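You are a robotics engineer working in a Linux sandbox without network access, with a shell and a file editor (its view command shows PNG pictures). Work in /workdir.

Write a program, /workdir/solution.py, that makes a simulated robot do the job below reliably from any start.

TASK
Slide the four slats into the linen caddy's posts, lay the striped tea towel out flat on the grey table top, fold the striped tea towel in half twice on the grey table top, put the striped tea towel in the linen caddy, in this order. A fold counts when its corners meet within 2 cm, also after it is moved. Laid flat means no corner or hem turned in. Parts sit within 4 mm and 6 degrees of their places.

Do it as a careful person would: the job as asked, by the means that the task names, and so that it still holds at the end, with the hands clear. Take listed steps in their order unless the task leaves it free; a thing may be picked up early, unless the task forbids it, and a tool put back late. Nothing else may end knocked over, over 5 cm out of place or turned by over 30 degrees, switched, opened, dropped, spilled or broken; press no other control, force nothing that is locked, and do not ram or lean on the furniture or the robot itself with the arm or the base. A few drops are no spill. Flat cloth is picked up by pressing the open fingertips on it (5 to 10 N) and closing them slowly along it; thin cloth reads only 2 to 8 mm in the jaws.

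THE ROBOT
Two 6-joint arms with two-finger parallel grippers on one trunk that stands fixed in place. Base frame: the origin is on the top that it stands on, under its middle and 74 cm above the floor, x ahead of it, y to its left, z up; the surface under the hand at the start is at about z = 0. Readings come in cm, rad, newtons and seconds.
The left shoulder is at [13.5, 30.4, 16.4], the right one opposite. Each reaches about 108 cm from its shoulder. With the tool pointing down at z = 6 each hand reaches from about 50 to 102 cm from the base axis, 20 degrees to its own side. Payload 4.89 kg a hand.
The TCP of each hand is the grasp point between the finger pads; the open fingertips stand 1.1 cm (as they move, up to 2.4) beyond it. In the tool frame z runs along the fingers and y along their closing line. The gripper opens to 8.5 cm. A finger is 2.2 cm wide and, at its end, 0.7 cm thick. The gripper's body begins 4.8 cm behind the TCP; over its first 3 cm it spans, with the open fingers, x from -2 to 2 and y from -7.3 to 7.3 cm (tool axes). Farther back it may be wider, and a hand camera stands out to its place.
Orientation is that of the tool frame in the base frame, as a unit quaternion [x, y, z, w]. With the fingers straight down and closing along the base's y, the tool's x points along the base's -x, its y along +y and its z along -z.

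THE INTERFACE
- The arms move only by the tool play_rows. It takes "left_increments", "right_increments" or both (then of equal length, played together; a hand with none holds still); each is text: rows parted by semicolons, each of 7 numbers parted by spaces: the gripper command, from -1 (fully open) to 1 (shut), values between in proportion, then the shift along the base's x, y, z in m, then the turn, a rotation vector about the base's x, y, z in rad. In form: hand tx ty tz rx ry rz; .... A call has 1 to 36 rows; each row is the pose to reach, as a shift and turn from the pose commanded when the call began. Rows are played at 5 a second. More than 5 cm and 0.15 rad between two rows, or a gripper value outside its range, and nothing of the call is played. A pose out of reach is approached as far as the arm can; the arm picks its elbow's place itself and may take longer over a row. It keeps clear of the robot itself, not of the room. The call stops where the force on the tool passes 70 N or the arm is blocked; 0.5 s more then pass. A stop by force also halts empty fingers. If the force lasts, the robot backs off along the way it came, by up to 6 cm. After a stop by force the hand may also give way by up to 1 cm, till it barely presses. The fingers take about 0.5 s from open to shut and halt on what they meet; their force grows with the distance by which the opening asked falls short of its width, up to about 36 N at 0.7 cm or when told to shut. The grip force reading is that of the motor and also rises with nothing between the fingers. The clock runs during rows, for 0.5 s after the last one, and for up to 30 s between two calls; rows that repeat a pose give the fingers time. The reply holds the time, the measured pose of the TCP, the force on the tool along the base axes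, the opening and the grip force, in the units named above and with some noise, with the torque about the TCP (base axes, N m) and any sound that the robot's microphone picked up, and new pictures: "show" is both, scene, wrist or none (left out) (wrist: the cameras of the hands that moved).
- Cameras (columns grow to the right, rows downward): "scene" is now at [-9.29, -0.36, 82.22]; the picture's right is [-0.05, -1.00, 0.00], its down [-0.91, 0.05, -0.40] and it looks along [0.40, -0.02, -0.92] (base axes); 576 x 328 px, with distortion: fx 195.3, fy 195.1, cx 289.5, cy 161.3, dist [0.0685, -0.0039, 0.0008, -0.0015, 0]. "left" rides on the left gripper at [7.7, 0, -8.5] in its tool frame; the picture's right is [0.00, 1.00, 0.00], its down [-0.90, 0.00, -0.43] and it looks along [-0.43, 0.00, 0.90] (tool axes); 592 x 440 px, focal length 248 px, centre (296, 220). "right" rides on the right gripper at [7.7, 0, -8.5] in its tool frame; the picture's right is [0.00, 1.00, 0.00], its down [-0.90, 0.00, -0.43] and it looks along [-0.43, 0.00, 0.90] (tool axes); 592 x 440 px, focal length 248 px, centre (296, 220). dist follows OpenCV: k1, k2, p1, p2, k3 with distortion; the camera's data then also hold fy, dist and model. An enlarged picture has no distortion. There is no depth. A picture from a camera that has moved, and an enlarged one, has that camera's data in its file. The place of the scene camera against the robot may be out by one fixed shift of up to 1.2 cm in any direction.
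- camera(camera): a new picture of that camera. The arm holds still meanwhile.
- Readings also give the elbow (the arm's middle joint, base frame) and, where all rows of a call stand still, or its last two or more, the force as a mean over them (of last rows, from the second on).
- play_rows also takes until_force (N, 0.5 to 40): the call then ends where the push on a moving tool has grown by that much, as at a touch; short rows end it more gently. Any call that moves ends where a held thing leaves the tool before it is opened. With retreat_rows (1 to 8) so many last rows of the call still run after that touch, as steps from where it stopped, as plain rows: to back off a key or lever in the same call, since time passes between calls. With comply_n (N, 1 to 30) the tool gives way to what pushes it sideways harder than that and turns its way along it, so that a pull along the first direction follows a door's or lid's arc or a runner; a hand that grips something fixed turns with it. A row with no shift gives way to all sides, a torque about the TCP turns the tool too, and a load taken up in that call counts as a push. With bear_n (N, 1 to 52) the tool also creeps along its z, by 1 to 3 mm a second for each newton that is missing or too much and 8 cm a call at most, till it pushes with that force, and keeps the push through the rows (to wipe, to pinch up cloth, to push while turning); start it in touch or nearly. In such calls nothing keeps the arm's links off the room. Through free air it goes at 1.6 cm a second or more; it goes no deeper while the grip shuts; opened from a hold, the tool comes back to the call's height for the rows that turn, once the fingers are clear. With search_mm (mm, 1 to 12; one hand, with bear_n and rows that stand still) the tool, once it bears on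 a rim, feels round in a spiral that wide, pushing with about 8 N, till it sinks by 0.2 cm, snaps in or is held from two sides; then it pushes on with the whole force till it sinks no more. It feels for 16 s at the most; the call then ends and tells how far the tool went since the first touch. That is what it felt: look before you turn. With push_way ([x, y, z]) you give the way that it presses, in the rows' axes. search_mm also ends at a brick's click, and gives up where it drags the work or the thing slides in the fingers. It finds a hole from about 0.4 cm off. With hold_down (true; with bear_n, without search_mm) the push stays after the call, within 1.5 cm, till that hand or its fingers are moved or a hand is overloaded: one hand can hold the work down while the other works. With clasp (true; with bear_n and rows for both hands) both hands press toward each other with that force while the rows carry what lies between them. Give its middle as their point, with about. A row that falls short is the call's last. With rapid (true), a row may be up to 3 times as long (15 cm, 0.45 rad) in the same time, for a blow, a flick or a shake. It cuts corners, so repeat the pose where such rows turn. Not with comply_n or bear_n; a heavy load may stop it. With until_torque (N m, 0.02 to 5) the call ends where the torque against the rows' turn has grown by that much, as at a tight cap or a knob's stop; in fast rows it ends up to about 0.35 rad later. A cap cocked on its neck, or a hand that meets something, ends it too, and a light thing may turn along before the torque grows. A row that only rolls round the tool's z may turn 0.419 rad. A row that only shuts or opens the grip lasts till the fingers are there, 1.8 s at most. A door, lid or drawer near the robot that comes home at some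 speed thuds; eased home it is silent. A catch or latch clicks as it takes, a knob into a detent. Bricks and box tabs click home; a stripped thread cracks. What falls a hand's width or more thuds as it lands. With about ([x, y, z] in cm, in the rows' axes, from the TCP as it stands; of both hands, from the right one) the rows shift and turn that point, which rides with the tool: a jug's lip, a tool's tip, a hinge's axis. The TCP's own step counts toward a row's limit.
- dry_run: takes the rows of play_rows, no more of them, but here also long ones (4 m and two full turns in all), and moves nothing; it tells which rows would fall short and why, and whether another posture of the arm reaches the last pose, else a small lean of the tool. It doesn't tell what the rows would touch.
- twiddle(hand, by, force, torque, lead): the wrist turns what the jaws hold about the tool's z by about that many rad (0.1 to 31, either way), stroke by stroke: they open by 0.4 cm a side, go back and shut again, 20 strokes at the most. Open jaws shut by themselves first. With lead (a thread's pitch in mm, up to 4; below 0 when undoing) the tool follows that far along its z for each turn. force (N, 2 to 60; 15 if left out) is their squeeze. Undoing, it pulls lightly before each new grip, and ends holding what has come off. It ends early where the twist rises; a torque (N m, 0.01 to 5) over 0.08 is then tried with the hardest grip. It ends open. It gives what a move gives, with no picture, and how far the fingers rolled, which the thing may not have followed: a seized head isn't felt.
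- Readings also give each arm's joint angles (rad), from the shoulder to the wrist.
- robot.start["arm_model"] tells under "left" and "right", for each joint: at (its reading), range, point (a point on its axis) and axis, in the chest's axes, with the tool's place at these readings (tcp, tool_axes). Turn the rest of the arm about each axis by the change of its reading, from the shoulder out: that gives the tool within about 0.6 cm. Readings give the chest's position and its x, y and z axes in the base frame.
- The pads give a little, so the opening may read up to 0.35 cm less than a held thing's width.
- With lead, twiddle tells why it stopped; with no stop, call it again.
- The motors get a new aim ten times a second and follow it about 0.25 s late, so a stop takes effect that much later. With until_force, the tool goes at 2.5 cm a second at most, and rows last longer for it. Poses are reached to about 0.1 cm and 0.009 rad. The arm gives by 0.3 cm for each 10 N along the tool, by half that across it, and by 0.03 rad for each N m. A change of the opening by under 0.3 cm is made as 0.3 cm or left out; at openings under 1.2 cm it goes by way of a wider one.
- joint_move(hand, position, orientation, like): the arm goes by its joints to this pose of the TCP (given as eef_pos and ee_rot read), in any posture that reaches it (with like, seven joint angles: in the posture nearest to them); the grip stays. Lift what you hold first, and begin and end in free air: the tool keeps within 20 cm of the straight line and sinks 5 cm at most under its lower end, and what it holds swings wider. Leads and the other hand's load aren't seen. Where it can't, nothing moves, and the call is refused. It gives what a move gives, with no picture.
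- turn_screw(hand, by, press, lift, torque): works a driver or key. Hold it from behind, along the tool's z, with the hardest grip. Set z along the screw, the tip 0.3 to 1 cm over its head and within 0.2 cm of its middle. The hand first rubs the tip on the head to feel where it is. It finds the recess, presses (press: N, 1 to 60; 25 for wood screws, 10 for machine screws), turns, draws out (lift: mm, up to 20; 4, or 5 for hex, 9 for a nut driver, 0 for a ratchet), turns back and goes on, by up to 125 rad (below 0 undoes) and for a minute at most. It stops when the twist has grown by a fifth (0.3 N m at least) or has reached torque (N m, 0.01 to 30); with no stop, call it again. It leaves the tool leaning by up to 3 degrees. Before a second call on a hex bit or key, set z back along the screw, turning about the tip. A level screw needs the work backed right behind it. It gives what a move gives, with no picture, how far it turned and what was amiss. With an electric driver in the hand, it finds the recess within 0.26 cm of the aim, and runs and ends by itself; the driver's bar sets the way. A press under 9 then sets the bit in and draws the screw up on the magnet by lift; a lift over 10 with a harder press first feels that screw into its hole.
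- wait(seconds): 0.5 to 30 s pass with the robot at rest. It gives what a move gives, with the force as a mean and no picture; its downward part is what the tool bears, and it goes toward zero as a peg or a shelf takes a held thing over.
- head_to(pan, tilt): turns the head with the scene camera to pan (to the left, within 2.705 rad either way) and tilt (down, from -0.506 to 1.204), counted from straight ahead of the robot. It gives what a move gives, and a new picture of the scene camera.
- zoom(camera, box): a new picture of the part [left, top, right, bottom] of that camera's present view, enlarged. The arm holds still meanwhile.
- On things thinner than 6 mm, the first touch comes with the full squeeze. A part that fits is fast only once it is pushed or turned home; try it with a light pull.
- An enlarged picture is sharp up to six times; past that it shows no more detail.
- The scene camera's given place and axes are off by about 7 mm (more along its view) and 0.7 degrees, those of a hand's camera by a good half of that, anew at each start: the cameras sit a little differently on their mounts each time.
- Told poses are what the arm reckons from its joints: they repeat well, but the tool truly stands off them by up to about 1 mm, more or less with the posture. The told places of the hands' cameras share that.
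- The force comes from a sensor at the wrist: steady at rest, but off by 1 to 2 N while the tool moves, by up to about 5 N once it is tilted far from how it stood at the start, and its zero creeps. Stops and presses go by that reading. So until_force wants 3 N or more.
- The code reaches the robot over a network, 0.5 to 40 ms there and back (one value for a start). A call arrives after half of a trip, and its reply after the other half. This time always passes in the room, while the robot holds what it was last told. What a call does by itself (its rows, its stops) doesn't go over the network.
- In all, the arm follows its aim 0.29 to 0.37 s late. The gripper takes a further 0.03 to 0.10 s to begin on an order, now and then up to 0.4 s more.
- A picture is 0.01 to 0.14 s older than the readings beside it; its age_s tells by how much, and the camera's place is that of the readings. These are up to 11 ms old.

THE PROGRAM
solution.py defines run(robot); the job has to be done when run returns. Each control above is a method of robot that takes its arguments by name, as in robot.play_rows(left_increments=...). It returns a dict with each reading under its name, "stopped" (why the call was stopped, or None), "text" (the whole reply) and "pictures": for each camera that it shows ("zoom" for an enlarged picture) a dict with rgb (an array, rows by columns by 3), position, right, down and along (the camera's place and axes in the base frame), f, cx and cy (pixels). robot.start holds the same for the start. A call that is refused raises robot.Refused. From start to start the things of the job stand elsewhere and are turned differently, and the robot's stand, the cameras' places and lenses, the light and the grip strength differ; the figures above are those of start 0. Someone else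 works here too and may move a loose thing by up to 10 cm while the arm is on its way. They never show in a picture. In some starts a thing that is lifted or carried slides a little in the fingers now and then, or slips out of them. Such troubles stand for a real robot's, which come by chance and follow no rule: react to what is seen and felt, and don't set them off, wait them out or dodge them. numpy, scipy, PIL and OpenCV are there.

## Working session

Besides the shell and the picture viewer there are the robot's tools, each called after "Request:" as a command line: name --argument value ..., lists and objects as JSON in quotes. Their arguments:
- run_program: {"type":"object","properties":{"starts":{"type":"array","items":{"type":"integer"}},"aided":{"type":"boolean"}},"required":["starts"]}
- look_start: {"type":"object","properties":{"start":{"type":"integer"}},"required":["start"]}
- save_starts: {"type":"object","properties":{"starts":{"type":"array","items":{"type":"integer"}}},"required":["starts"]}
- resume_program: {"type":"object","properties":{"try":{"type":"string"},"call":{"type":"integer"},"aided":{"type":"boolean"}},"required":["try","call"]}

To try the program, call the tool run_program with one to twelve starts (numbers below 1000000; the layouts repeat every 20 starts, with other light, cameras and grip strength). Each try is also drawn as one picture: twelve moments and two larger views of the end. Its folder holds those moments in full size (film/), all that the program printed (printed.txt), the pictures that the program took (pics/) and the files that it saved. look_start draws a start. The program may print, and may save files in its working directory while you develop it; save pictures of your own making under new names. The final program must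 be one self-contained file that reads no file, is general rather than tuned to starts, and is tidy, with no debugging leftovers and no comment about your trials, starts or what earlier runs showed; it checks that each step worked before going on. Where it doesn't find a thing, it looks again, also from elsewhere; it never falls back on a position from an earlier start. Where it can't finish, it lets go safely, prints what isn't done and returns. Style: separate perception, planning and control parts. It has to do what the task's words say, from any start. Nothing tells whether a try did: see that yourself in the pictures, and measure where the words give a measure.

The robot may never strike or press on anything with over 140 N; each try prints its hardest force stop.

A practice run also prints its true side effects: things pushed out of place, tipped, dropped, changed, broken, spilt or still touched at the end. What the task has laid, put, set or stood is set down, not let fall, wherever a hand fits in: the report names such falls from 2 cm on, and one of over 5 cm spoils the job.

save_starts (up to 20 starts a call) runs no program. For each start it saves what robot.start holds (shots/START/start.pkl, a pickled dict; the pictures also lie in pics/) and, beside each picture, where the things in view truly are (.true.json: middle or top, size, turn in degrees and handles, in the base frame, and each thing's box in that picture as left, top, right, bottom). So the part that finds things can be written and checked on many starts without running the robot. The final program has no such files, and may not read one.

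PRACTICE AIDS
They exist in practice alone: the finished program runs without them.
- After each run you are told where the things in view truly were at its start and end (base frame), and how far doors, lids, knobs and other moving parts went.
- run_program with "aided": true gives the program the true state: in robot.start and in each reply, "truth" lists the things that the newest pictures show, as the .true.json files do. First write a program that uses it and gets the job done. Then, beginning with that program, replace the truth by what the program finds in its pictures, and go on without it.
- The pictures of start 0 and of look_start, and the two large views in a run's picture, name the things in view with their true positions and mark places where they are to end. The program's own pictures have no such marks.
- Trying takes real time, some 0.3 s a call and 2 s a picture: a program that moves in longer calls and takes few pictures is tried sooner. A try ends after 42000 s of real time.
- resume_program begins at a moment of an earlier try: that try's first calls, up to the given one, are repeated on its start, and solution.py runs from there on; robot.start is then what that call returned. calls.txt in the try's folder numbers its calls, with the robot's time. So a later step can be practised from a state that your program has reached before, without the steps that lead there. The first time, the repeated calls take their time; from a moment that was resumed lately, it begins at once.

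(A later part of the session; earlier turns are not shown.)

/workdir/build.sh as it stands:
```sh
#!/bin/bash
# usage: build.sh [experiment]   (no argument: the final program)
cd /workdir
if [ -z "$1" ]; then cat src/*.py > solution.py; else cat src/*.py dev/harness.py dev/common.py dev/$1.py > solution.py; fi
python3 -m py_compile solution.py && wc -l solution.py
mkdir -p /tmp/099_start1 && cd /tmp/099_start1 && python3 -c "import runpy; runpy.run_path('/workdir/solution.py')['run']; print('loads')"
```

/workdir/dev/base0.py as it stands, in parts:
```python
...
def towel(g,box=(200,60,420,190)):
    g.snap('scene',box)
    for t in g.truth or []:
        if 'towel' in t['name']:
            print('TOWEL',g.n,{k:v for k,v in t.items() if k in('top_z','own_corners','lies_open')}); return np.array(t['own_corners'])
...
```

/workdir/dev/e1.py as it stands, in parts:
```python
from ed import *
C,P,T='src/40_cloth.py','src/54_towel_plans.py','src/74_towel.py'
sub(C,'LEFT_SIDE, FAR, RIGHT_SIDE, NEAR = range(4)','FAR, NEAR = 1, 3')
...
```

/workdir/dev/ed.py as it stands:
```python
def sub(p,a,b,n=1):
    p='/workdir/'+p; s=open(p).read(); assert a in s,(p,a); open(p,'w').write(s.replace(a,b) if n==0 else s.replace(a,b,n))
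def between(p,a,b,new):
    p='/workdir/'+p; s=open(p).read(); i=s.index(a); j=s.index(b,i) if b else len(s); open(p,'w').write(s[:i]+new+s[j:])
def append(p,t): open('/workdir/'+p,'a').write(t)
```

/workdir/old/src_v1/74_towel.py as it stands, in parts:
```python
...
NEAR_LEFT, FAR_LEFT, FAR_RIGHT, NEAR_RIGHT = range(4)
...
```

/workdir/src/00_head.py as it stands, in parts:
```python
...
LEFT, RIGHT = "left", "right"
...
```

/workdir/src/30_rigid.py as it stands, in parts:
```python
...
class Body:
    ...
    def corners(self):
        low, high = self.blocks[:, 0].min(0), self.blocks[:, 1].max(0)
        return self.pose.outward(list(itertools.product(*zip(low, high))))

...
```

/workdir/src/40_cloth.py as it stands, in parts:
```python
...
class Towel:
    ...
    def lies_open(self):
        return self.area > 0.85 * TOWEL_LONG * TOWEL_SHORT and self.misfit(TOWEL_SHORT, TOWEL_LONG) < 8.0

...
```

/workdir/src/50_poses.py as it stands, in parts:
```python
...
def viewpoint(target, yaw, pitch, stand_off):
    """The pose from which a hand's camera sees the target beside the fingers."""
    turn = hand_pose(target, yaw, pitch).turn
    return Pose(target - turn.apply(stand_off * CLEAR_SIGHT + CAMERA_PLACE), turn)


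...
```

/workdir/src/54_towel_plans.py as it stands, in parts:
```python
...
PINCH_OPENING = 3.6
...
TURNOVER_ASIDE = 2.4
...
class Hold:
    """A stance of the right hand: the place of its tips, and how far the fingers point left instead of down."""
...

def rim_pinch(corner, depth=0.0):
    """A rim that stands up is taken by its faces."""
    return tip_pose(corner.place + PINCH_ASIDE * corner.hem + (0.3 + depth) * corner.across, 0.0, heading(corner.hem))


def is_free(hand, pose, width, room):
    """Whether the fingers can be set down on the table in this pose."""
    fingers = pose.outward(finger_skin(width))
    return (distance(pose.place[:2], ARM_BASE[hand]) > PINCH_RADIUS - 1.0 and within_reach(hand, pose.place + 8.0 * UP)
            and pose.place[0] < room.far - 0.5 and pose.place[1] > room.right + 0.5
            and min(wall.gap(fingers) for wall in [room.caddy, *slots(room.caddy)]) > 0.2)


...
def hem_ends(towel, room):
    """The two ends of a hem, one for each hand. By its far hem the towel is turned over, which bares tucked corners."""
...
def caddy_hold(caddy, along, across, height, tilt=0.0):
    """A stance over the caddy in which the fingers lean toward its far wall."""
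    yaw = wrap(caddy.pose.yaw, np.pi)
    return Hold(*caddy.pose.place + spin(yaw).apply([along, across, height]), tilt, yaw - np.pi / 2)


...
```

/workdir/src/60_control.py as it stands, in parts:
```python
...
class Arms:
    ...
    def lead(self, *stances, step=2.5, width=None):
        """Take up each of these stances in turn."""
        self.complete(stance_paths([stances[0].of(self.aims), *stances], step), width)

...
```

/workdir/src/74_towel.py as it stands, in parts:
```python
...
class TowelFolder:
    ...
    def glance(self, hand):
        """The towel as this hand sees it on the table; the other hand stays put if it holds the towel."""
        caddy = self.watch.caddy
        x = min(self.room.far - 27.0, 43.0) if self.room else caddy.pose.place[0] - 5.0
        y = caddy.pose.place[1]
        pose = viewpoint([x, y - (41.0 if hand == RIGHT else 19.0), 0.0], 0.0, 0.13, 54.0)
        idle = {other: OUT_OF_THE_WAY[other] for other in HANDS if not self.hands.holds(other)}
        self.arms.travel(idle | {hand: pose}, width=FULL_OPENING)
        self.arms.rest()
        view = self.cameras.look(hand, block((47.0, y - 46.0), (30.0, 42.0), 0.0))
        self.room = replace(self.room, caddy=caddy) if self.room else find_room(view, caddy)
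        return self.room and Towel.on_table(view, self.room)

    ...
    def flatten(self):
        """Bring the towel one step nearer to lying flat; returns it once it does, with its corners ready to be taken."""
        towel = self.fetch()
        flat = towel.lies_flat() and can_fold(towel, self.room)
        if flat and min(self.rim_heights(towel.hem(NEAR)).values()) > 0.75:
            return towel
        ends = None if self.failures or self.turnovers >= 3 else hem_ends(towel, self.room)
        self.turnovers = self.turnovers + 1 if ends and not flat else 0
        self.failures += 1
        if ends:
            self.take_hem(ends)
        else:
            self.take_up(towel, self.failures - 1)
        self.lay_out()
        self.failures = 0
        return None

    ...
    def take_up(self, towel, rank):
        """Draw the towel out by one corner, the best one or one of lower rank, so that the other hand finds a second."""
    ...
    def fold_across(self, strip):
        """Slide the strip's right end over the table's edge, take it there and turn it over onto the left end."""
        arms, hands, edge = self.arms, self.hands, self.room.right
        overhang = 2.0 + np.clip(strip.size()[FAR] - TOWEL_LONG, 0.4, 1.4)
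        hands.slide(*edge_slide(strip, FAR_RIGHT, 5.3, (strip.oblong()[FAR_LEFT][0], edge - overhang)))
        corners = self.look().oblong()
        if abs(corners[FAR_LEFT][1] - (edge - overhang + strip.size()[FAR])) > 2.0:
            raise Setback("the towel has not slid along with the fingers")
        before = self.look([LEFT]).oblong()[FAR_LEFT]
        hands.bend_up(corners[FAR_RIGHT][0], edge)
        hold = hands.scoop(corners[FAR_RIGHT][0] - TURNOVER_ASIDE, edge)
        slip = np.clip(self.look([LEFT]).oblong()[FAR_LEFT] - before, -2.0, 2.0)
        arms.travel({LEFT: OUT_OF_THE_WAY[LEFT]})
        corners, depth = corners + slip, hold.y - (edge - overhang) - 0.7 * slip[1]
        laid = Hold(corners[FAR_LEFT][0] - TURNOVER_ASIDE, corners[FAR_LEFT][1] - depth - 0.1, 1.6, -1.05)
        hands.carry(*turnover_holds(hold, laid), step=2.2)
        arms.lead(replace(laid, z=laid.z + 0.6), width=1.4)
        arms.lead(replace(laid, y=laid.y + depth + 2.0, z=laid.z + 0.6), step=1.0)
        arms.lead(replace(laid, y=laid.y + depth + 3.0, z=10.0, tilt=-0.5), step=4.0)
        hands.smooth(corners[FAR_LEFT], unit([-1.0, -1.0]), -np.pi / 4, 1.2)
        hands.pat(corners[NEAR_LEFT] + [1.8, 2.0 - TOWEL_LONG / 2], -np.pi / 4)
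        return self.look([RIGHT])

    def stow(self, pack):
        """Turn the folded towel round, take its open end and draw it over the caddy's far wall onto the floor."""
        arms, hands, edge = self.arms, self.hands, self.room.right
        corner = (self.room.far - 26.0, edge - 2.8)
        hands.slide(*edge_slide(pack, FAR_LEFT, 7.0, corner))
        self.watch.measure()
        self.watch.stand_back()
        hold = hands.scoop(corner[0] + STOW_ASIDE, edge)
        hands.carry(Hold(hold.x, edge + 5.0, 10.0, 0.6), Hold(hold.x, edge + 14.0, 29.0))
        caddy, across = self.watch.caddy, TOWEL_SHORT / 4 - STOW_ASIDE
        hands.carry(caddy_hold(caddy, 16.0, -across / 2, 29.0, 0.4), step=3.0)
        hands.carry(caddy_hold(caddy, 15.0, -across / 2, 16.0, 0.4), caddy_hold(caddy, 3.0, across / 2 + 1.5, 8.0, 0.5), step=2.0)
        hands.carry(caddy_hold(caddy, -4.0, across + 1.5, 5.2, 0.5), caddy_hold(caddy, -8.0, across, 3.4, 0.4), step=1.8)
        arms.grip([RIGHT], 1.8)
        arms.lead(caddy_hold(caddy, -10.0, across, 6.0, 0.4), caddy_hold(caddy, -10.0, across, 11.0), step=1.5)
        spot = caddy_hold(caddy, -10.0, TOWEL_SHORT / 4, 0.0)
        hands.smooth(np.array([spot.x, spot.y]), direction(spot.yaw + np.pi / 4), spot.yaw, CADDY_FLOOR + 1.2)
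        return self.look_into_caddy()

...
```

```bash
cd /workdir && cp -r src old/src_v13 && cd dev && python3 - <<'E'
from ed import *
between('src/54_towel_plans.py','def rim_pinch','def is_free','')
sub('src/74_towel.py',"laid = Hold(corners[FAR_LEFT][0] - TURNOVER_ASIDE, corners[FAR_LEFT][1] - depth - 0.1, 1.6, -1.05)",
 "laid = Hold(corners[FAR_LEFT][0] - TURNOVER_ASIDE + 0.3, corners[FAR_LEFT][1] - depth + 0.9, 1.6, -1.05)")
sub('src/74_towel.py',"""        arms.lead(caddy_hold(caddy, -10.0, across, 6.0, 0.4), caddy_hold(caddy, -10.0, across, 11.0), step=1.5)
""","""        arms.lead(caddy_hold(caddy, -10.0, across, 6.0, 0.4), step=1.5)
        arms.lead(caddy_hold(caddy, -10.0, across, 11.0), step=1.5, width=PINCH_OPENING)
""")
sub('src/74_towel.py',"""        ends = None if self.failures or self.turnovers >= 3 else hem_ends(towel, self.room)
""","""        patience = 2 if towel.lies_open() else 1
        ends = hem_ends(towel, self.room) if self.failures < patience and self.turnovers < 3 * patience else None
""")
sub('src/74_towel.py',"self.take_up(towel, self.failures - 1)","self.take_up(towel, max(self.failures - patience, 0))")
sub('src/74_towel.py',"""        x = min(self.room.far - 27.0, 43.0) if self.room else caddy.pose.place[0] - 5.0
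        y = caddy.pose.place[1]
        pose = viewpoint([x, y - (41.0 if hand == RIGHT else 19.0), 0.0], 0.0, 0.13, 54.0)
""","""        x, y = self.room.far - 26.0 if self.room else caddy.pose.place[0] - 5.0, caddy.pose.place[1]
        pose = viewpoint([x, y - 41.0, 0.0] if hand == RIGHT else [min(x - 1.0, 43.0), y - 19.0, 0.0], 0.0, 0.13, 54.0)
""")
E
cd /workdir && cat dev/harness.py dev/common.py | head -200; cat dev/precheck.py
```

```text
# ---------------- development harness ----------------
import pickle, time, sys, traceback, os
np.set_printoptions(precision=2, suppress=True, linewidth=200)
_LOG = open('log.txt', 'w', buffering=1)
import builtins
def log(*a): builtins.print(*a, file=_LOG)
class Spy:
    def __init__(s, robot):
        s._r = robot; s.start = robot.start; s.Refused = robot.Refused; s.n = 0; s.last = robot.start; s.truth = robot.start.get('truth')
    def __getattr__(s, name):
        f = getattr(s._r, name)
        def call(**kw):
            who = '/'.join(fr.name for fr in traceback.extract_stack()[:-1] if fr.filename == traceback.extract_stack()[-1].filename and fr.name not in ('run', 'follow', 'traced', '<listcomp>', '<dictcomp>', '<genexpr>', '<lambda>'))[-48:]
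            try: r = f(**kw)
            except Exception as e:
                log('REFUSED', who, name, repr(e)[:300]); raise
            s.n += 1
            if 'clock' in r:
                s.last = r
                hs = [h for h in HANDS if h + '_increments' in kw] or (HANDS if name != 'dry_run' else [])
                log('#%d t=%.1f %s' % (s.n, r['clock'], who), *['| %s %s y%.1f F%s T%s op%s' % (h[0], r[h + '_eef_pos'], np.degrees(wrap(Pose(0, Rotation.from_quat(r[h + '_ee_rot'])).yaw + np.pi)), r[h + '_wrist_force'], r[h + '_wrist_torque'], r[h + '_opening']) for h in hs], ('STOP ' + r['stopped'][:90]) if r['stopped'] else '')
                extra = [l for l in r['text'].split('\n') if not l.startswith(('clock', 'left_', 'right_', 'chest', 'head', 'stopped', 'left joints', 'right joints'))]
                if extra: log('  NOTE', *extra)
            for cam, pic in (r.get('pictures') or {}).items():
                s.truth = r.get('truth')
                pickle.dump(dict(pic=pic, cam=kw.get('camera'), who=who, truth=s.truth, last={k: v for k, v in s.last.items() if k not in ('pictures', 'text', 'truth')}), open('snap_%03d.pkl' % s.n, 'wb'))
                log('#%d PIC %s %s' % (s.n, kw.get('camera'), who), *[(t['own_corners'], t['lies_open'], t['top_z']) for t in s.truth or [] if 'own_corners' in t and SHOW_TOWEL])
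            return r
        return call
SHOW_TOWEL = False
def brief(x):
    if isinstance(x, Pose): return 'P(%s y%.2f)' % (x.place.round(2), np.degrees(x.yaw))
    if isinstance(x, Body): return 'B' + brief(x.pose) + str(np.degrees(x.pose.turn.as_euler('ZYX'))[1:].round(1))
    if isinstance(x, Fit): return 'Fit(%s a=%.2f n=%d)' % (brief(x.body), x.agreement, sum(m.expected for m in x.matches))
    if isinstance(x, dict): return '{' + ', '.join('%s: %s' % (k, brief(v)) for k, v in x.items()) + '}'
    if isinstance(x, (list, tuple)): return '[' + ', '.join(brief(v) for v in x[:8]) + ']'
    if isinstance(x, np.ndarray): return str(x.round(2).tolist()) if x.size <= 16 else 'arr%s' % (x.shape,)
    if isinstance(x, (float, np.floating)): return '%.3f' % x
    if x is None or isinstance(x, (str, int, bool, np.bool_)): return str(x)
    if hasattr(x, '__dataclass_fields__') and not isinstance(x, (View, EdgeMatches, Grid)): return type(x).__name__ + '(' + ', '.join(brief(getattr(x, k)) for k in x.__dataclass_fields__) + ')'
    return type(x).__name__
def trace(owner, *names):
    for name in names:
        f = globals().get(name) if owner is None else getattr(owner, name, None)
        if f is None: continue
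        def make(f, name):
            def traced(*a, **k):
                t = time.process_time()
                try: r = f(*a, **k)
                except Setback as e:
                    log('  !', name, 'SETBACK', e); raise
                log('  >', name, brief(r)[:600], '(%.1fs)' % (time.process_time() - t)); return r
            return traced
        if owner is None: globals()[name] = make(f, name)
        else: setattr(owner, name, make(f, name))
def prepared(robot):
    spy = Spy(robot)
    if set(spy.start.get('pictures') or {}) != {'scene', 'left', 'right'} or 'left_eef_pos' not in spy.start:
        st = dict(spy.wait(seconds=0.5)); st['pictures'] = {c: spy.camera(camera=c)['pictures'][c] for c in ('left', 'right', 'scene')}; st['truth'] = spy.truth; spy.start = st
    return spy
def seed():
    import re
    return int(re.findall(r'start(\d+)', os.getcwd())[-1])
SHOW_TOWEL = True
N = int(os.path.basename(os.getcwd())[:3])
trace(None, 'find_room', 'hem_ends', 'first_holds', 'second_hold', 'overhang_in'); trace(ClothHands, 'tighten', 'pinch')
def describe(t, tag):
    log('TOWEL', tag, 'area %.2f' % (t.area / TOWEL_LONG / TOWEL_SHORT), 'size', t.size(), 'uneven %.1f' % t.unevenness(), 'oblong', t.oblong().round(1).tolist(), [(c.place.round(1).tolist(), round(float(c.score), 2)) for c in t.corners if c.score > 0.3]); return t
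_look = TowelFolder.glance
def overview(self, *a):
    t = _look(self, *a); return t and describe(t, '')
def look(self, *a): return overview(self, *a)
TowelFolder.glance = look
def true_corners(robot):
    return np.array([t['own_corners'] for t in robot.truth if 'own_corners' in t][0])
def true_overhang(view, room, x):
    c = true_corners(SPY[0]); c = c[(c[:, 1] < room.right + 2) & (c[:, 2] < 4)]
    if not len(c): return 2.8
    o = np.sign(room.right - c[:, 1]) * np.hypot(room.right - c[:, 1], 1.1 * np.minimum(c[:, 2] - 0.1, 0))
    log('TEST overhang', o); return o.mean()
def peek(tag=''):
    s = SPY[0]; p = np.array(s.last['right_eef_pos']); log('TEST', tag, Hold.of({RIGHT: Pose(p, Rotation.from_quat(s.last['right_ee_rot']))}).poses()[RIGHT].outward(FINGERTIP * UP), s.last['right_opening'])
    SPY[1].look('scene', np.r_[block(p - [3, 0, 0], (15, 18), 0), [p + [0, 0, 5]]])
SPY = []
def run(robot):
    try: go(robot)
    except Setback as e: print('FAILED', e)
def begin(robot):
    robot = prepared(robot); SPY.append(robot); arms = Arms(robot); cams = Cameras(robot, arms); watch = CaddyWatch(arms, cams)
    SPY.append(cams)
    return arms, cams, watch, TowelFolder(arms, cams, watch)
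def stage(name): log('STAGE', name, SPY[0].n)
def resumed(robot, src):
    import re
    arms, cams, watch, f = begin(robot)
    for l in open('/workdir/runs/%s_start%d/log.txt' % (src, seed())):
        w = l.split()
        if l.startswith('CORR'): cams.corrections[w[1]] = np.array(w[2:], float)
        if l.startswith('CADDY'): watch.caddy = caddy_body(Pose(np.array(w[1:4], float), spin(float(w[4])))); watch.filled = {0, 1, 2, 3}
        m = re.search(r'find_room Room\(([-\d.]+), ([-\d.]+)', l)
        if m: f.room = Room(float(m.group(1)), float(m.group(2)), watch.caddy)
    for h in HANDS: log('CORR', h, *cams.corrections[h])
    log('CADDY', *watch.caddy.pose.place, watch.caddy.pose.yaw); log('find_room', brief(f.room))
    return arms, cams, watch, f
def peek(tag=''):
    s = SPY[0]; p = np.array(s.last['right_eef_pos']); tip = Pose(p, Rotation.from_quat(s.last['right_ee_rot'])).outward(FINGERTIP * UP); log('TEST', tag, tip, s.last['right_opening'])
    if tag in ('hanging', 'wall', 'in'): SPY[1].look('scene', np.r_[block(p, (15, 18), 0), [p + [0, 0, 5]]])
    else: SPY[1].look(RIGHT, SPY[1].arms.pose(RIGHT).outward(block((-1, 0), (8, 7), 0.1) + [0, 0, 3]))
"""runs solution.py on a fake robot that replays pictures of an earlier run, to catch harness errors"""
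import sys, os, runpy, pickle, traceback, re
sys.path.insert(0,'/workdir/dev')
from smoke import Fake, rec, np
run=sys.argv[1] if len(sys.argv)>1 else '073_start187'
P=[int(l.split()[0][1:]) for l in open(f'/workdir/runs/{run}/log.txt') if ' PIC ' in l]
class F(Fake):
    k=0
    def zoom(s,camera,box):
        s.k+=1
        if s.k>12: raise SystemExit('ok so far')
        r=rec(run,P[s.k-1]); return dict(pictures={'zoom':r['pic']},truth=r['truth'],text='')
os.makedirs('/tmp/099_start1',exist_ok=True); os.chdir('/tmp/099_start1')
rb=F(); rb.r['clock']=0.
runpy.run_path('/workdir/solution.py')['run'](rb)
```

```bash
cd /workdir && ./build.sh y12 && python3 dev/precheck.py 2>&1 | tail -2
```

```text
2208 solution.py
loads
ok so far
```

Request:
run_program --starts '[214,215,216,217,218,219,220,221,222,223,224,225]' --aided true

```text
start 214: the program ran to its end; ended at 557 s after 294 calls; force stops 0; side effects: none; picture: runs/088_start214/film.png
truly, at the start (base frame, cm): linen caddy middle [50.5, 7.5, 3.2], turned 90.0 degrees; long green slat middle [52.5, 23.0, 3.3], turned 176.0 degrees; short green slat middle [52.8, 26.4, 3.3], turned 176.0 degrees; short green slat middle [53.0, 29.8, 3.3], turned 176.0 degrees; long green slat middle [53.3, 33.2, 3.3], turned 176.0 degrees; striped tea towel middle [49.3, -27.4, 2.1], its own corners [[37.4, -29.8, 0.1], [40.9, -20.3, 0.1], [46.0, -20.1, 0.1], [58.1, -34.0, 0.1]], 21% lying open; grey table top top [32.0, -11.0, 0.0], turned 90.0 degrees; linen caddy top [50.5, 7.5, 0.8], turned 90.0 degrees; slat rack middle [52.9, 28.1, 1.1], turned 86.0 degrees
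truly, at the end (base frame, cm): linen caddy middle [50.4, 7.5, 3.2], turned 90.0 degrees; long green slat middle [50.4, -3.5, 3.3], turned 180.0 degrees; short green slat middle [64.3, 7.4, 3.3], turned 90.0 degrees; short green slat middle [36.4, 7.5, 3.3], turned 90.0 degrees; long green slat middle [50.4, 18.4, 3.3], turned -180.0 degrees; striped tea towel middle [50.5, 8.2, 1.5], its own corners [[38.8, 13.3, 1.2], [38.6, 14.1, 1.3], [38.0, 13.2, 0.9], [38.5, 13.3, 1.1]], 26% lying open; grey table top top [32.0, -11.0, 0.0], turned 90.0 degrees; linen caddy top [50.4, 7.5, 0.8], turned 90.0 degrees; slat rack middle [52.9, 28.1, 1.1], turned 86.0 degrees
flaws []

start 215: the program ran to its end; ended at 690 s after 352 calls; force stops 0; side effects: none; picture: runs/088_start215/film.png
truly, at the start (base frame, cm): linen caddy middle [45.5, 7.5, 3.2], turned 90.0 degrees; long green slat middle [43.8, 22.6, 3.3], turned -179.0 degrees; short green slat middle [43.7, 26.0, 3.3], turned -179.0 degrees; short green slat middle [43.6, 29.4, 3.3], turned -179.0 degrees; long green slat middle [43.6, 32.8, 3.3], turned -179.0 degrees; striped tea towel middle [44.3, -27.4, 2.1], its own corners [[32.4, -29.8, 0.1], [35.9, -20.3, 0.1], [41.0, -20.1, 0.1], [53.1, -34.0, 0.1]], 21% lying open; grey table top top [27.0, -11.0, 0.0], turned 90.0 degrees; linen caddy top [45.5, 7.5, 0.8], turned 90.0 degrees; slat rack middle [43.7, 27.7, 1.1], turned 91.0 degrees
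truly, at the end (base frame, cm): linen caddy middle [45.5, 7.5, 3.2], turned 90.0 degrees; long green slat middle [45.4, -3.4, 3.3], turned -180.0 degrees; short green slat middle [59.4, 7.7, 3.3], turned -90.0 degrees; short green slat middle [31.5, 7.7, 3.3], turned -90.0 degrees; long green slat middle [45.5, 18.5, 3.3], turned 180.0 degrees; striped tea towel middle [46.2, 8.2, 1.6], its own corners [[33.4, 12.1, 1.5], [34.4, 12.7, 2.2], [33.5, 12.3, 1.2], [33.9, 11.9, 1.3]], 25% lying open; grey table top top [27.0, -11.0, 0.0], turned 90.0 degrees; linen caddy top [45.5, 7.5, 0.8], turned 90.0 degrees; slat rack middle [43.7, 28.2, 1.1], turned 91.0 degrees
flaws []

start 216: the program ran to its end; ended at 630 s after 516 calls; force stops 0; side effects: none; picture: runs/088_start216/film.png
truly, at the start (base frame, cm): linen caddy middle [45.5, 7.5, 3.2], turned 90.0 degrees; long green slat middle [46.4, 24.2, 3.3], turned 180.0 degrees; short green slat middle [46.4, 27.6, 3.3], turned 180.0 degrees; short green slat middle [46.4, 31.0, 3.3], turned 180.0 degrees; long green slat middle [46.5, 34.4, 3.3], turned 180.0 degrees; striped tea towel middle [44.3, -27.4, 2.1], its own corners [[32.4, -29.8, 0.1], [35.9, -20.3, 0.1], [41.0, -20.1, 0.1], [53.1, -34.0, 0.1]], 21% lying open; grey table top top [27.0, -11.0, 0.0], turned 90.0 degrees; linen caddy top [45.5, 7.5, 0.8], turned 90.0 degrees; slat rack middle [46.4, 29.3, 1.1], turned 90.0 degrees
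truly, at the end (base frame, cm): linen caddy middle [45.5, 7.3, 3.2], turned 90.0 degrees; long green slat middle [45.4, -3.7, 3.3], turned 180.0 degrees; short green slat middle [59.4, 7.2, 3.3], turned 90.0 degrees; short green slat middle [47.6, 22.8, 0.3], turned -175.0 degrees; long green slat middle [46.4, 37.6, 3.3], turned -175.0 degrees; striped tea towel middle [44.3, -27.4, 2.1], its own corners [[32.4, -29.8, 0.1], [35.9, -20.3, 0.1], [41.0, -20.1, 0.1], [53.1, -34.0, 0.1]], 21% lying open; grey table top top [27.0, -11.0, 0.0], turned 90.0 degrees; linen caddy top [45.5, 7.3, 0.8], turned 90.0 degrees; slat rack middle [46.8, 32.5, 1.1], turned 95.0 degrees
Setback: stopped in row 10 (left hand): the held thing left the tool; the commanded pose is now the measured one
Setback: the slat is not in the fingers
Setback: the slat is not in the fingers
Setback: the slat is not in the fingers
Setback: the slat is not in the fingers
Setback: stopped in row 11 (left hand): the held thing left the tool; the commanded pose is now the measured one
Setback: the slat is not in the fingers
Setback: the slat is not in the fingers
Setback: the slat is not in the fingers
Setback: the slat is not in the fingers
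Setback: the fingers don't get round the slat
Setback: the fingers don't get round the slat
Setback: the fingers don't get round the slat
Setback: the fingers don't get round the slat
Setback: the fingers don't get round the slat
Setback: the fingers don't get round the slat
Setback: the slat has been moved
Setback: the fingers don't get round the slat
Setback: the fingers don't get round the slat
Setback: the fingers don't get round the slat
FAILED a slat won't go into its posts

start 217: the program ran to its end; ended at 767 s after 370 calls; force stops 0; side effects: none; picture: runs/088_start217/film.png
truly, at the start (base frame, cm): linen caddy middle [45.5, 7.5, 3.2], turned 90.0 degrees; long green slat middle [43.5, 23.1, 3.3], turned 179.0 degrees; short green slat middle [43.6, 26.5, 3.3], turned 179.0 degrees; short green slat middle [43.6, 29.9, 3.3], turned 179.0 degrees; long green slat middle [43.6, 33.3, 3.3], turned 179.0 degrees; striped tea towel middle [44.3, -27.4, 2.1], its own corners [[32.4, -29.8, 0.1], [35.9, -20.3, 0.1], [41.0, -20.1, 0.1], [53.1, -34.0, 0.1]], 21% lying open; grey table top top [27.0, -11.0, 0.0], turned 90.0 degrees; linen caddy top [45.5, 7.5, 0.8], turned 90.0 degrees; slat rack middle [43.6, 28.2, 1.1], turned 89.0 degrees
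truly, at the end (base frame, cm): linen caddy middle [45.5, 7.5, 3.2], turned 90.0 degrees; long green slat middle [45.5, -3.6, 3.3], turned -180.0 degrees; short green slat middle [59.5, 7.4, 3.3], turned 90.0 degrees; short green slat middle [31.5, 7.4, 3.3], turned 90.0 degrees; long green slat middle [45.5, 18.4, 3.3], turned -180.0 degrees; striped tea towel middle [46.2, 8.5, 1.3], its own corners [[33.8, 13.7, 1.7], [34.2, 13.6, 1.3], [34.6, 14.3, 1.1], [34.5, 14.5, 0.9]], 26% lying open; grey table top top [27.0, -11.0, 0.0], turned 90.0 degrees; linen caddy top [45.5, 7.5, 0.8], turned 90.0 degrees; slat rack middle [43.6, 28.1, 1.1], turned 89.0 degrees
flaws []

start 218: the program ran to its end; ended at 565 s after 289 calls; force stops 0; side effects: none; picture: runs/088_start218/film.png
truly, at the start (base frame, cm): linen caddy middle [45.5, 7.5, 3.2], turned 90.0 degrees; long green slat middle [45.8, 23.0, 3.3], turned -177.0 degrees; short green slat middle [45.6, 26.4, 3.3], turned -177.0 degrees; short green slat middle [45.5, 29.8, 3.3], turned -177.0 degrees; long green slat middle [45.3, 33.2, 3.3], turned -177.0 degrees; striped tea towel middle [44.3, -27.4, 2.1], its own corners [[32.4, -29.8, 0.1], [35.9, -20.3, 0.1], [41.0, -20.1, 0.1], [53.1, -34.0, 0.1]], 21% lying open; grey table top top [27.0, -11.0, 0.0], turned 90.0 degrees; linen caddy top [45.5, 7.5, 0.8], turned 90.0 degrees; slat rack middle [45.6, 28.1, 1.1], turned 93.0 degrees
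truly, at the end (base frame, cm): linen caddy middle [45.5, 7.5, 3.2], turned 90.0 degrees; long green slat middle [45.6, -3.4, 3.3], turned 180.0 degrees; short green slat middle [59.5, 7.6, 3.3], turned -90.0 degrees; short green slat middle [31.6, 7.6, 3.3], turned -90.0 degrees; long green slat middle [45.6, 18.5, 3.3], turned 180.0 degrees; striped tea towel middle [46.2, 8.7, 1.6], its own corners [[33.4, 13.8, 1.3], [34.4, 14.0, 1.4], [34.1, 13.9, 0.9], [34.5, 13.9, 1.1]], 25% lying open; grey table top top [27.0, -11.0, 0.0], turned 90.0 degrees; linen caddy top [45.5, 7.5, 0.8], turned 90.0 degrees; slat rack middle [45.5, 28.3, 1.1], turned 93.0 degrees
flaws []

start 219: the program ran to its end; ended at 558 s after 285 calls; force stops 0; side effects: none; picture: runs/088_start219/film.png
truly, at the start (base frame, cm): linen caddy middle [49.2, 6.7, 3.2], turned 93.0 degrees; long green slat middle [49.6, 23.0, 3.3], turned 179.0 degrees; short green slat middle [49.6, 26.4, 3.3], turned 179.0 degrees; short green slat middle [49.6, 29.8, 3.3], turned 179.0 degrees; long green slat middle [49.7, 33.2, 3.3], turned 179.0 degrees; striped tea towel middle [44.3, -27.4, 2.1], its own corners [[32.4, -29.8, 0.1], [35.9, -20.3, 0.1], [41.0, -20.1, 0.1], [53.1, -34.0, 0.1]], 21% lying open; grey table top top [27.0, -11.0, 0.0], turned 90.0 degrees; linen caddy top [49.2, 6.7, 0.8], turned 93.0 degrees; slat rack middle [49.6, 28.1, 1.1], turned 89.0 degrees
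truly, at the end (base frame, cm): linen caddy middle [49.2, 6.7, 3.2], turned 93.0 degrees; long green slat middle [49.8, -4.3, 3.3], turned -177.0 degrees; short green slat middle [63.2, 7.3, 3.3], turned 93.0 degrees; short green slat middle [35.3, 5.9, 3.3], turned 93.0 degrees; long green slat middle [48.6, 17.6, 3.3], turned -177.0 degrees; striped tea towel middle [50.0, 7.4, 1.4], its own corners [[37.8, 11.6, 1.2], [37.5, 12.6, 1.3], [37.6, 12.2, 0.9], [38.0, 11.9, 1.1]], 26% lying open; grey table top top [27.0, -11.0, 0.0], turned 90.0 degrees; linen caddy top [49.2, 6.7, 0.8], turned 93.0 degrees; slat rack middle [49.6, 28.1, 1.1], turned 89.0 degrees
flaws []

start 220: the program ran to its end; ended at 730 s after 372 calls; force stops 0; side effects: none; picture: runs/088_start220/film.png
truly, at the start (base frame, cm): linen caddy middle [49.2, 16.6, 3.2], turned 97.0 degrees; long green slat middle [45.5, 32.9, 3.3], turned 180.0 degrees; short green slat middle [45.5, 36.3, 3.3], turned 180.0 degrees; short green slat middle [45.5, 39.7, 3.3], turned 180.0 degrees; long green slat middle [45.5, 43.1, 3.3], turned 180.0 degrees; striped tea towel middle [44.3, -17.4, 2.1], its own corners [[32.4, -19.8, 0.1], [35.9, -10.3, 0.1], [41.0, -10.1, 0.1], [53.1, -24.0, 0.1]], 21% lying open; grey table top top [27.0, -1.0, 0.0], turned 90.0 degrees; linen caddy top [49.2, 16.6, 0.8], turned 97.0 degrees; slat rack middle [45.5, 38.0, 1.1], turned 90.0 degrees
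truly, at the end (base frame, cm): linen caddy middle [49.3, 15.6, 3.2], turned 97.0 degrees; long green slat middle [50.7, 4.8, 3.3], turned -173.0 degrees; short green slat middle [63.1, 17.3, 3.3], turned 97.0 degrees; short green slat middle [35.4, 14.0, 3.3], turned 97.0 degrees; long green slat middle [48.0, 26.5, 3.3], turned -173.0 degrees; striped tea towel middle [49.8, 16.8, 1.6], its own corners [[36.7, 20.0, 1.2], [37.3, 20.5, 1.7], [36.9, 20.5, 0.9], [37.6, 20.4, 1.1]], 25% lying open; grey table top top [27.0, -1.0, 0.0], turned 90.0 degrees; linen caddy top [49.3, 15.6, 0.8], turned 97.0 degrees; slat rack middle [45.5, 38.0, 1.1], turned 90.0 degrees
flaws []

start 221: the program ran to its end; ended at 83 s after 48 calls; force stops 0; side effects: none; picture: runs/088_start221/film.png
truly, at the start (base frame, cm): linen caddy middle [46.4, 8.1, 3.2], turned 91.0 degrees; long green slat middle [46.7, 23.8, 3.3], turned -177.0 degrees; short green slat middle [46.6, 27.2, 3.3], turned -177.0 degrees; short green slat middle [46.4, 30.5, 3.3], turned -177.0 degrees; long green slat middle [46.2, 33.9, 3.3], turned -177.0 degrees; striped tea towel middle [44.3, -27.4, 2.1], its own corners [[32.4, -29.8, 0.1], [35.9, -20.3, 0.1], [41.0, -20.1, 0.1], [53.1, -34.0, 0.1]], 21% lying open; grey table top top [27.0, -11.0, 0.0], turned 90.0 degrees; linen caddy top [46.4, 8.1, 0.8], turned 91.0 degrees; slat rack middle [46.5, 28.9, 1.1], turned 93.0 degrees
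truly, at the end (base frame, cm): linen caddy middle [46.4, 8.1, 3.2], turned 91.0 degrees; long green slat middle [46.7, 23.8, 3.3], turned -177.0 degrees; short green slat middle [46.6, 27.2, 3.3], turned -177.0 degrees; short green slat middle [46.4, 30.5, 3.3], turned -177.0 degrees; long green slat middle [46.2, 33.9, 3.3], turned -177.0 degrees; striped tea towel middle [44.3, -27.4, 2.1], its own corners [[32.4, -29.8, 0.1], [35.9, -20.3, 0.1], [41.0, -20.1, 0.1], [53.1, -34.0, 0.1]], 21% lying open; grey table top top [27.0, -11.0, 0.0], turned 90.0 degrees; linen caddy top [46.4, 8.1, 0.8], turned 91.0 degrees; slat rack middle [46.5, 28.9, 1.1], turned 93.0 degrees
Setback: the left camera's views of the caddy don't agree
Setback: the left camera's views of the caddy don't agree
Setback: the left camera's views of the caddy don't agree
FAILED the caddy can't be located

start 222: the program ran to its end; ended at 552 s after 293 calls; force stops 0; side effects: none; picture: runs/088_start222/film.png
truly, at the start (base frame, cm): linen caddy middle [46.8, 7.6, 3.2], turned 90.0 degrees; long green slat middle [46.1, 24.2, 3.3], turned 174.0 degrees; short green slat middle [46.5, 27.6, 3.3], turned 174.0 degrees; short green slat middle [46.8, 31.0, 3.3], turned 174.0 degrees; long green slat middle [47.2, 34.3, 3.3], turned 174.0 degrees; striped tea towel middle [44.3, -27.4, 2.1], its own corners [[32.4, -29.8, 0.1], [35.9, -20.3, 0.1], [41.0, -20.1, 0.1], [53.1, -34.0, 0.1]], 21% lying open; grey table top top [27.0, -11.0, 0.0], turned 90.0 degrees; linen caddy top [46.8, 7.6, 0.8], turned 90.0 degrees; slat rack middle [46.7, 29.3, 1.1], turned 84.0 degrees
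truly, at the end (base frame, cm): linen caddy middle [46.7, 7.6, 3.2], turned 91.0 degrees; long green slat middle [47.0, -3.3, 3.3], turned -180.0 degrees; short green slat middle [60.6, 7.7, 3.3], turned 91.0 degrees; short green slat middle [32.7, 7.3, 3.3], turned 91.0 degrees; long green slat middle [46.5, 18.5, 3.3], turned -179.0 degrees; striped tea towel middle [47.6, 9.3, 1.6], its own corners [[34.9, 13.9, 1.2], [35.5, 14.5, 1.4], [35.4, 14.1, 0.9], [35.9, 13.8, 1.1]], 24% lying open; grey table top top [27.0, -11.0, 0.0], turned 90.0 degrees; linen caddy top [46.7, 7.6, 0.8], turned 91.0 degrees; slat rack middle [46.7, 29.3, 1.1], turned 84.0 degrees
flaws []

start 223: the program ran to its end; ended at 613 s after 323 calls; force stops 0; side effects: none; picture: runs/088_start223/film.png
truly, at the start (base frame, cm): linen caddy middle [46.7, 8.1, 3.2], turned 89.0 degrees; long green slat middle [48.4, 23.8, 3.3], turned -178.0 degrees; short green slat middle [48.3, 27.2, 3.3], turned -178.0 degrees; short green slat middle [48.2, 30.6, 3.3], turned -178.0 degrees; long green slat middle [48.1, 34.0, 3.3], turned -178.0 degrees; striped tea towel middle [44.3, -27.4, 2.1], its own corners [[32.4, -29.8, 0.1], [35.9, -20.3, 0.1], [41.0, -20.1, 0.1], [53.1, -34.0, 0.1]], 21% lying open; grey table top top [27.0, -11.0, 0.0], turned 90.0 degrees; linen caddy top [46.7, 8.1, 0.8], turned 89.0 degrees; slat rack middle [48.2, 28.9, 1.1], turned 92.0 degrees
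truly, at the end (base frame, cm): linen caddy middle [46.7, 8.1, 3.2], turned 89.0 degrees; long green slat middle [46.5, -2.8, 3.3], turned 179.0 degrees; short green slat middle [60.6, 7.9, 3.3], turned -91.0 degrees; short green slat middle [32.8, 8.5, 3.3], turned -91.0 degrees; long green slat middle [47.0, 19.1, 3.3], turned 179.0 degrees; striped tea towel middle [47.1, 8.6, 1.2], its own corners [[35.2, 14.9, 1.8], [35.4, 14.7, 1.2], [35.7, 14.4, 1.1], [35.4, 14.5, 0.9]], 27% lying open; grey table top top [27.0, -11.0, 0.0], turned 90.0 degrees; linen caddy top [46.7, 8.1, 0.8], turned 89.0 degrees; slat rack middle [48.2, 28.9, 1.1], turned 92.0 degrees
flaws []

start 224: the program ran to its end; ended at 541 s after 287 calls; force stops 0; side effects: none; picture: runs/088_start224/film.png
truly, at the start (base frame, cm): linen caddy middle [54.1, 16.8, 3.2], turned 93.0 degrees; long green slat middle [47.8, 34.2, 3.3], turned -173.0 degrees; short green slat middle [47.4, 37.6, 3.3], turned -173.0 degrees; short green slat middle [47.0, 41.0, 3.3], turned -173.0 degrees; long green slat middle [46.6, 44.3, 3.3], turned -173.0 degrees; striped tea towel middle [49.3, -17.4, 2.1], its own corners [[37.4, -19.8, 0.1], [40.9, -10.3, 0.1], [46.0, -10.1, 0.1], [58.1, -24.0, 0.1]], 21% lying open; grey table top top [32.0, -1.0, 0.0], turned 90.0 degrees; linen caddy top [54.1, 16.8, 0.8], turned 93.0 degrees; slat rack middle [47.2, 39.3, 1.1], turned 97.0 degrees
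truly, at the end (base frame, cm): linen caddy middle [54.1, 16.8, 3.2], turned 93.0 degrees; long green slat middle [54.8, 5.8, 3.3], turned -177.0 degrees; short green slat middle [68.1, 17.3, 3.3], turned -87.0 degrees; short green slat middle [40.2, 16.2, 3.3], turned -88.0 degrees; long green slat middle [53.6, 27.8, 3.3], turned -178.0 degrees; striped tea towel middle [54.7, 18.3, 1.6], its own corners [[42.0, 22.1, 1.2], [42.5, 22.7, 1.5], [42.3, 23.4, 1.0], [42.6, 23.4, 1.1]], 25% lying open; grey table top top [32.0, -1.0, 0.0], turned 90.0 degrees; linen caddy top [54.1, 16.8, 0.8], turned 93.0 degrees; slat rack middle [47.2, 39.3, 1.1], turned 97.0 degrees
flaws []

start 225: the program ran to its end; ended at 654 s after 346 calls; force stops 0; side effects: none; picture: runs/088_start225/film.png
truly, at the start (base frame, cm): linen caddy middle [45.5, 7.5, 3.2], turned 90.0 degrees; long green slat middle [42.3, 23.8, 3.3], turned 176.0 degrees; short green slat middle [42.6, 27.2, 3.3], turned 176.0 degrees; short green slat middle [42.8, 30.6, 3.3], turned 176.0 degrees; long green slat middle [43.0, 34.0, 3.3], turned 176.0 degrees; striped tea towel middle [44.3, -27.4, 2.1], its own corners [[32.4, -29.8, 0.1], [35.9, -20.3, 0.1], [41.0, -20.1, 0.1], [53.1, -34.0, 0.1]], 21% lying open; grey table top top [27.0, -11.0, 0.0], turned 90.0 degrees; linen caddy top [45.5, 7.5, 0.8], turned 90.0 degrees; slat rack middle [42.7, 28.9, 1.1], turned 86.0 degrees
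truly, at the end (base frame, cm): linen caddy middle [45.4, 7.2, 3.2], turned 91.0 degrees; long green slat middle [45.5, -3.8, 3.3], turned -179.0 degrees; short green slat middle [59.4, 7.3, 3.3], turned 91.0 degrees; short green slat middle [31.5, 6.8, 3.3], turned 91.0 degrees; long green slat middle [45.2, 18.1, 3.3], turned -179.0 degrees; striped tea towel middle [45.7, 7.6, 1.3], its own corners [[33.5, 13.5, 1.8], [33.8, 12.9, 1.3], [33.7, 12.0, 1.1], [33.4, 12.4, 0.9]], 27% lying open; grey table top top [27.0, -11.0, 0.0], turned 90.0 degrees; linen caddy top [45.4, 7.2, 0.8], turned 91.0 degrees; slat rack middle [42.7, 28.7, 1.1], turned 86.0 degrees
Setback: stopped in row 13 (left hand): the held thing left the tool; the commanded pose is now the measured one
Setback: the slat is not in the fingers
flaws []
```

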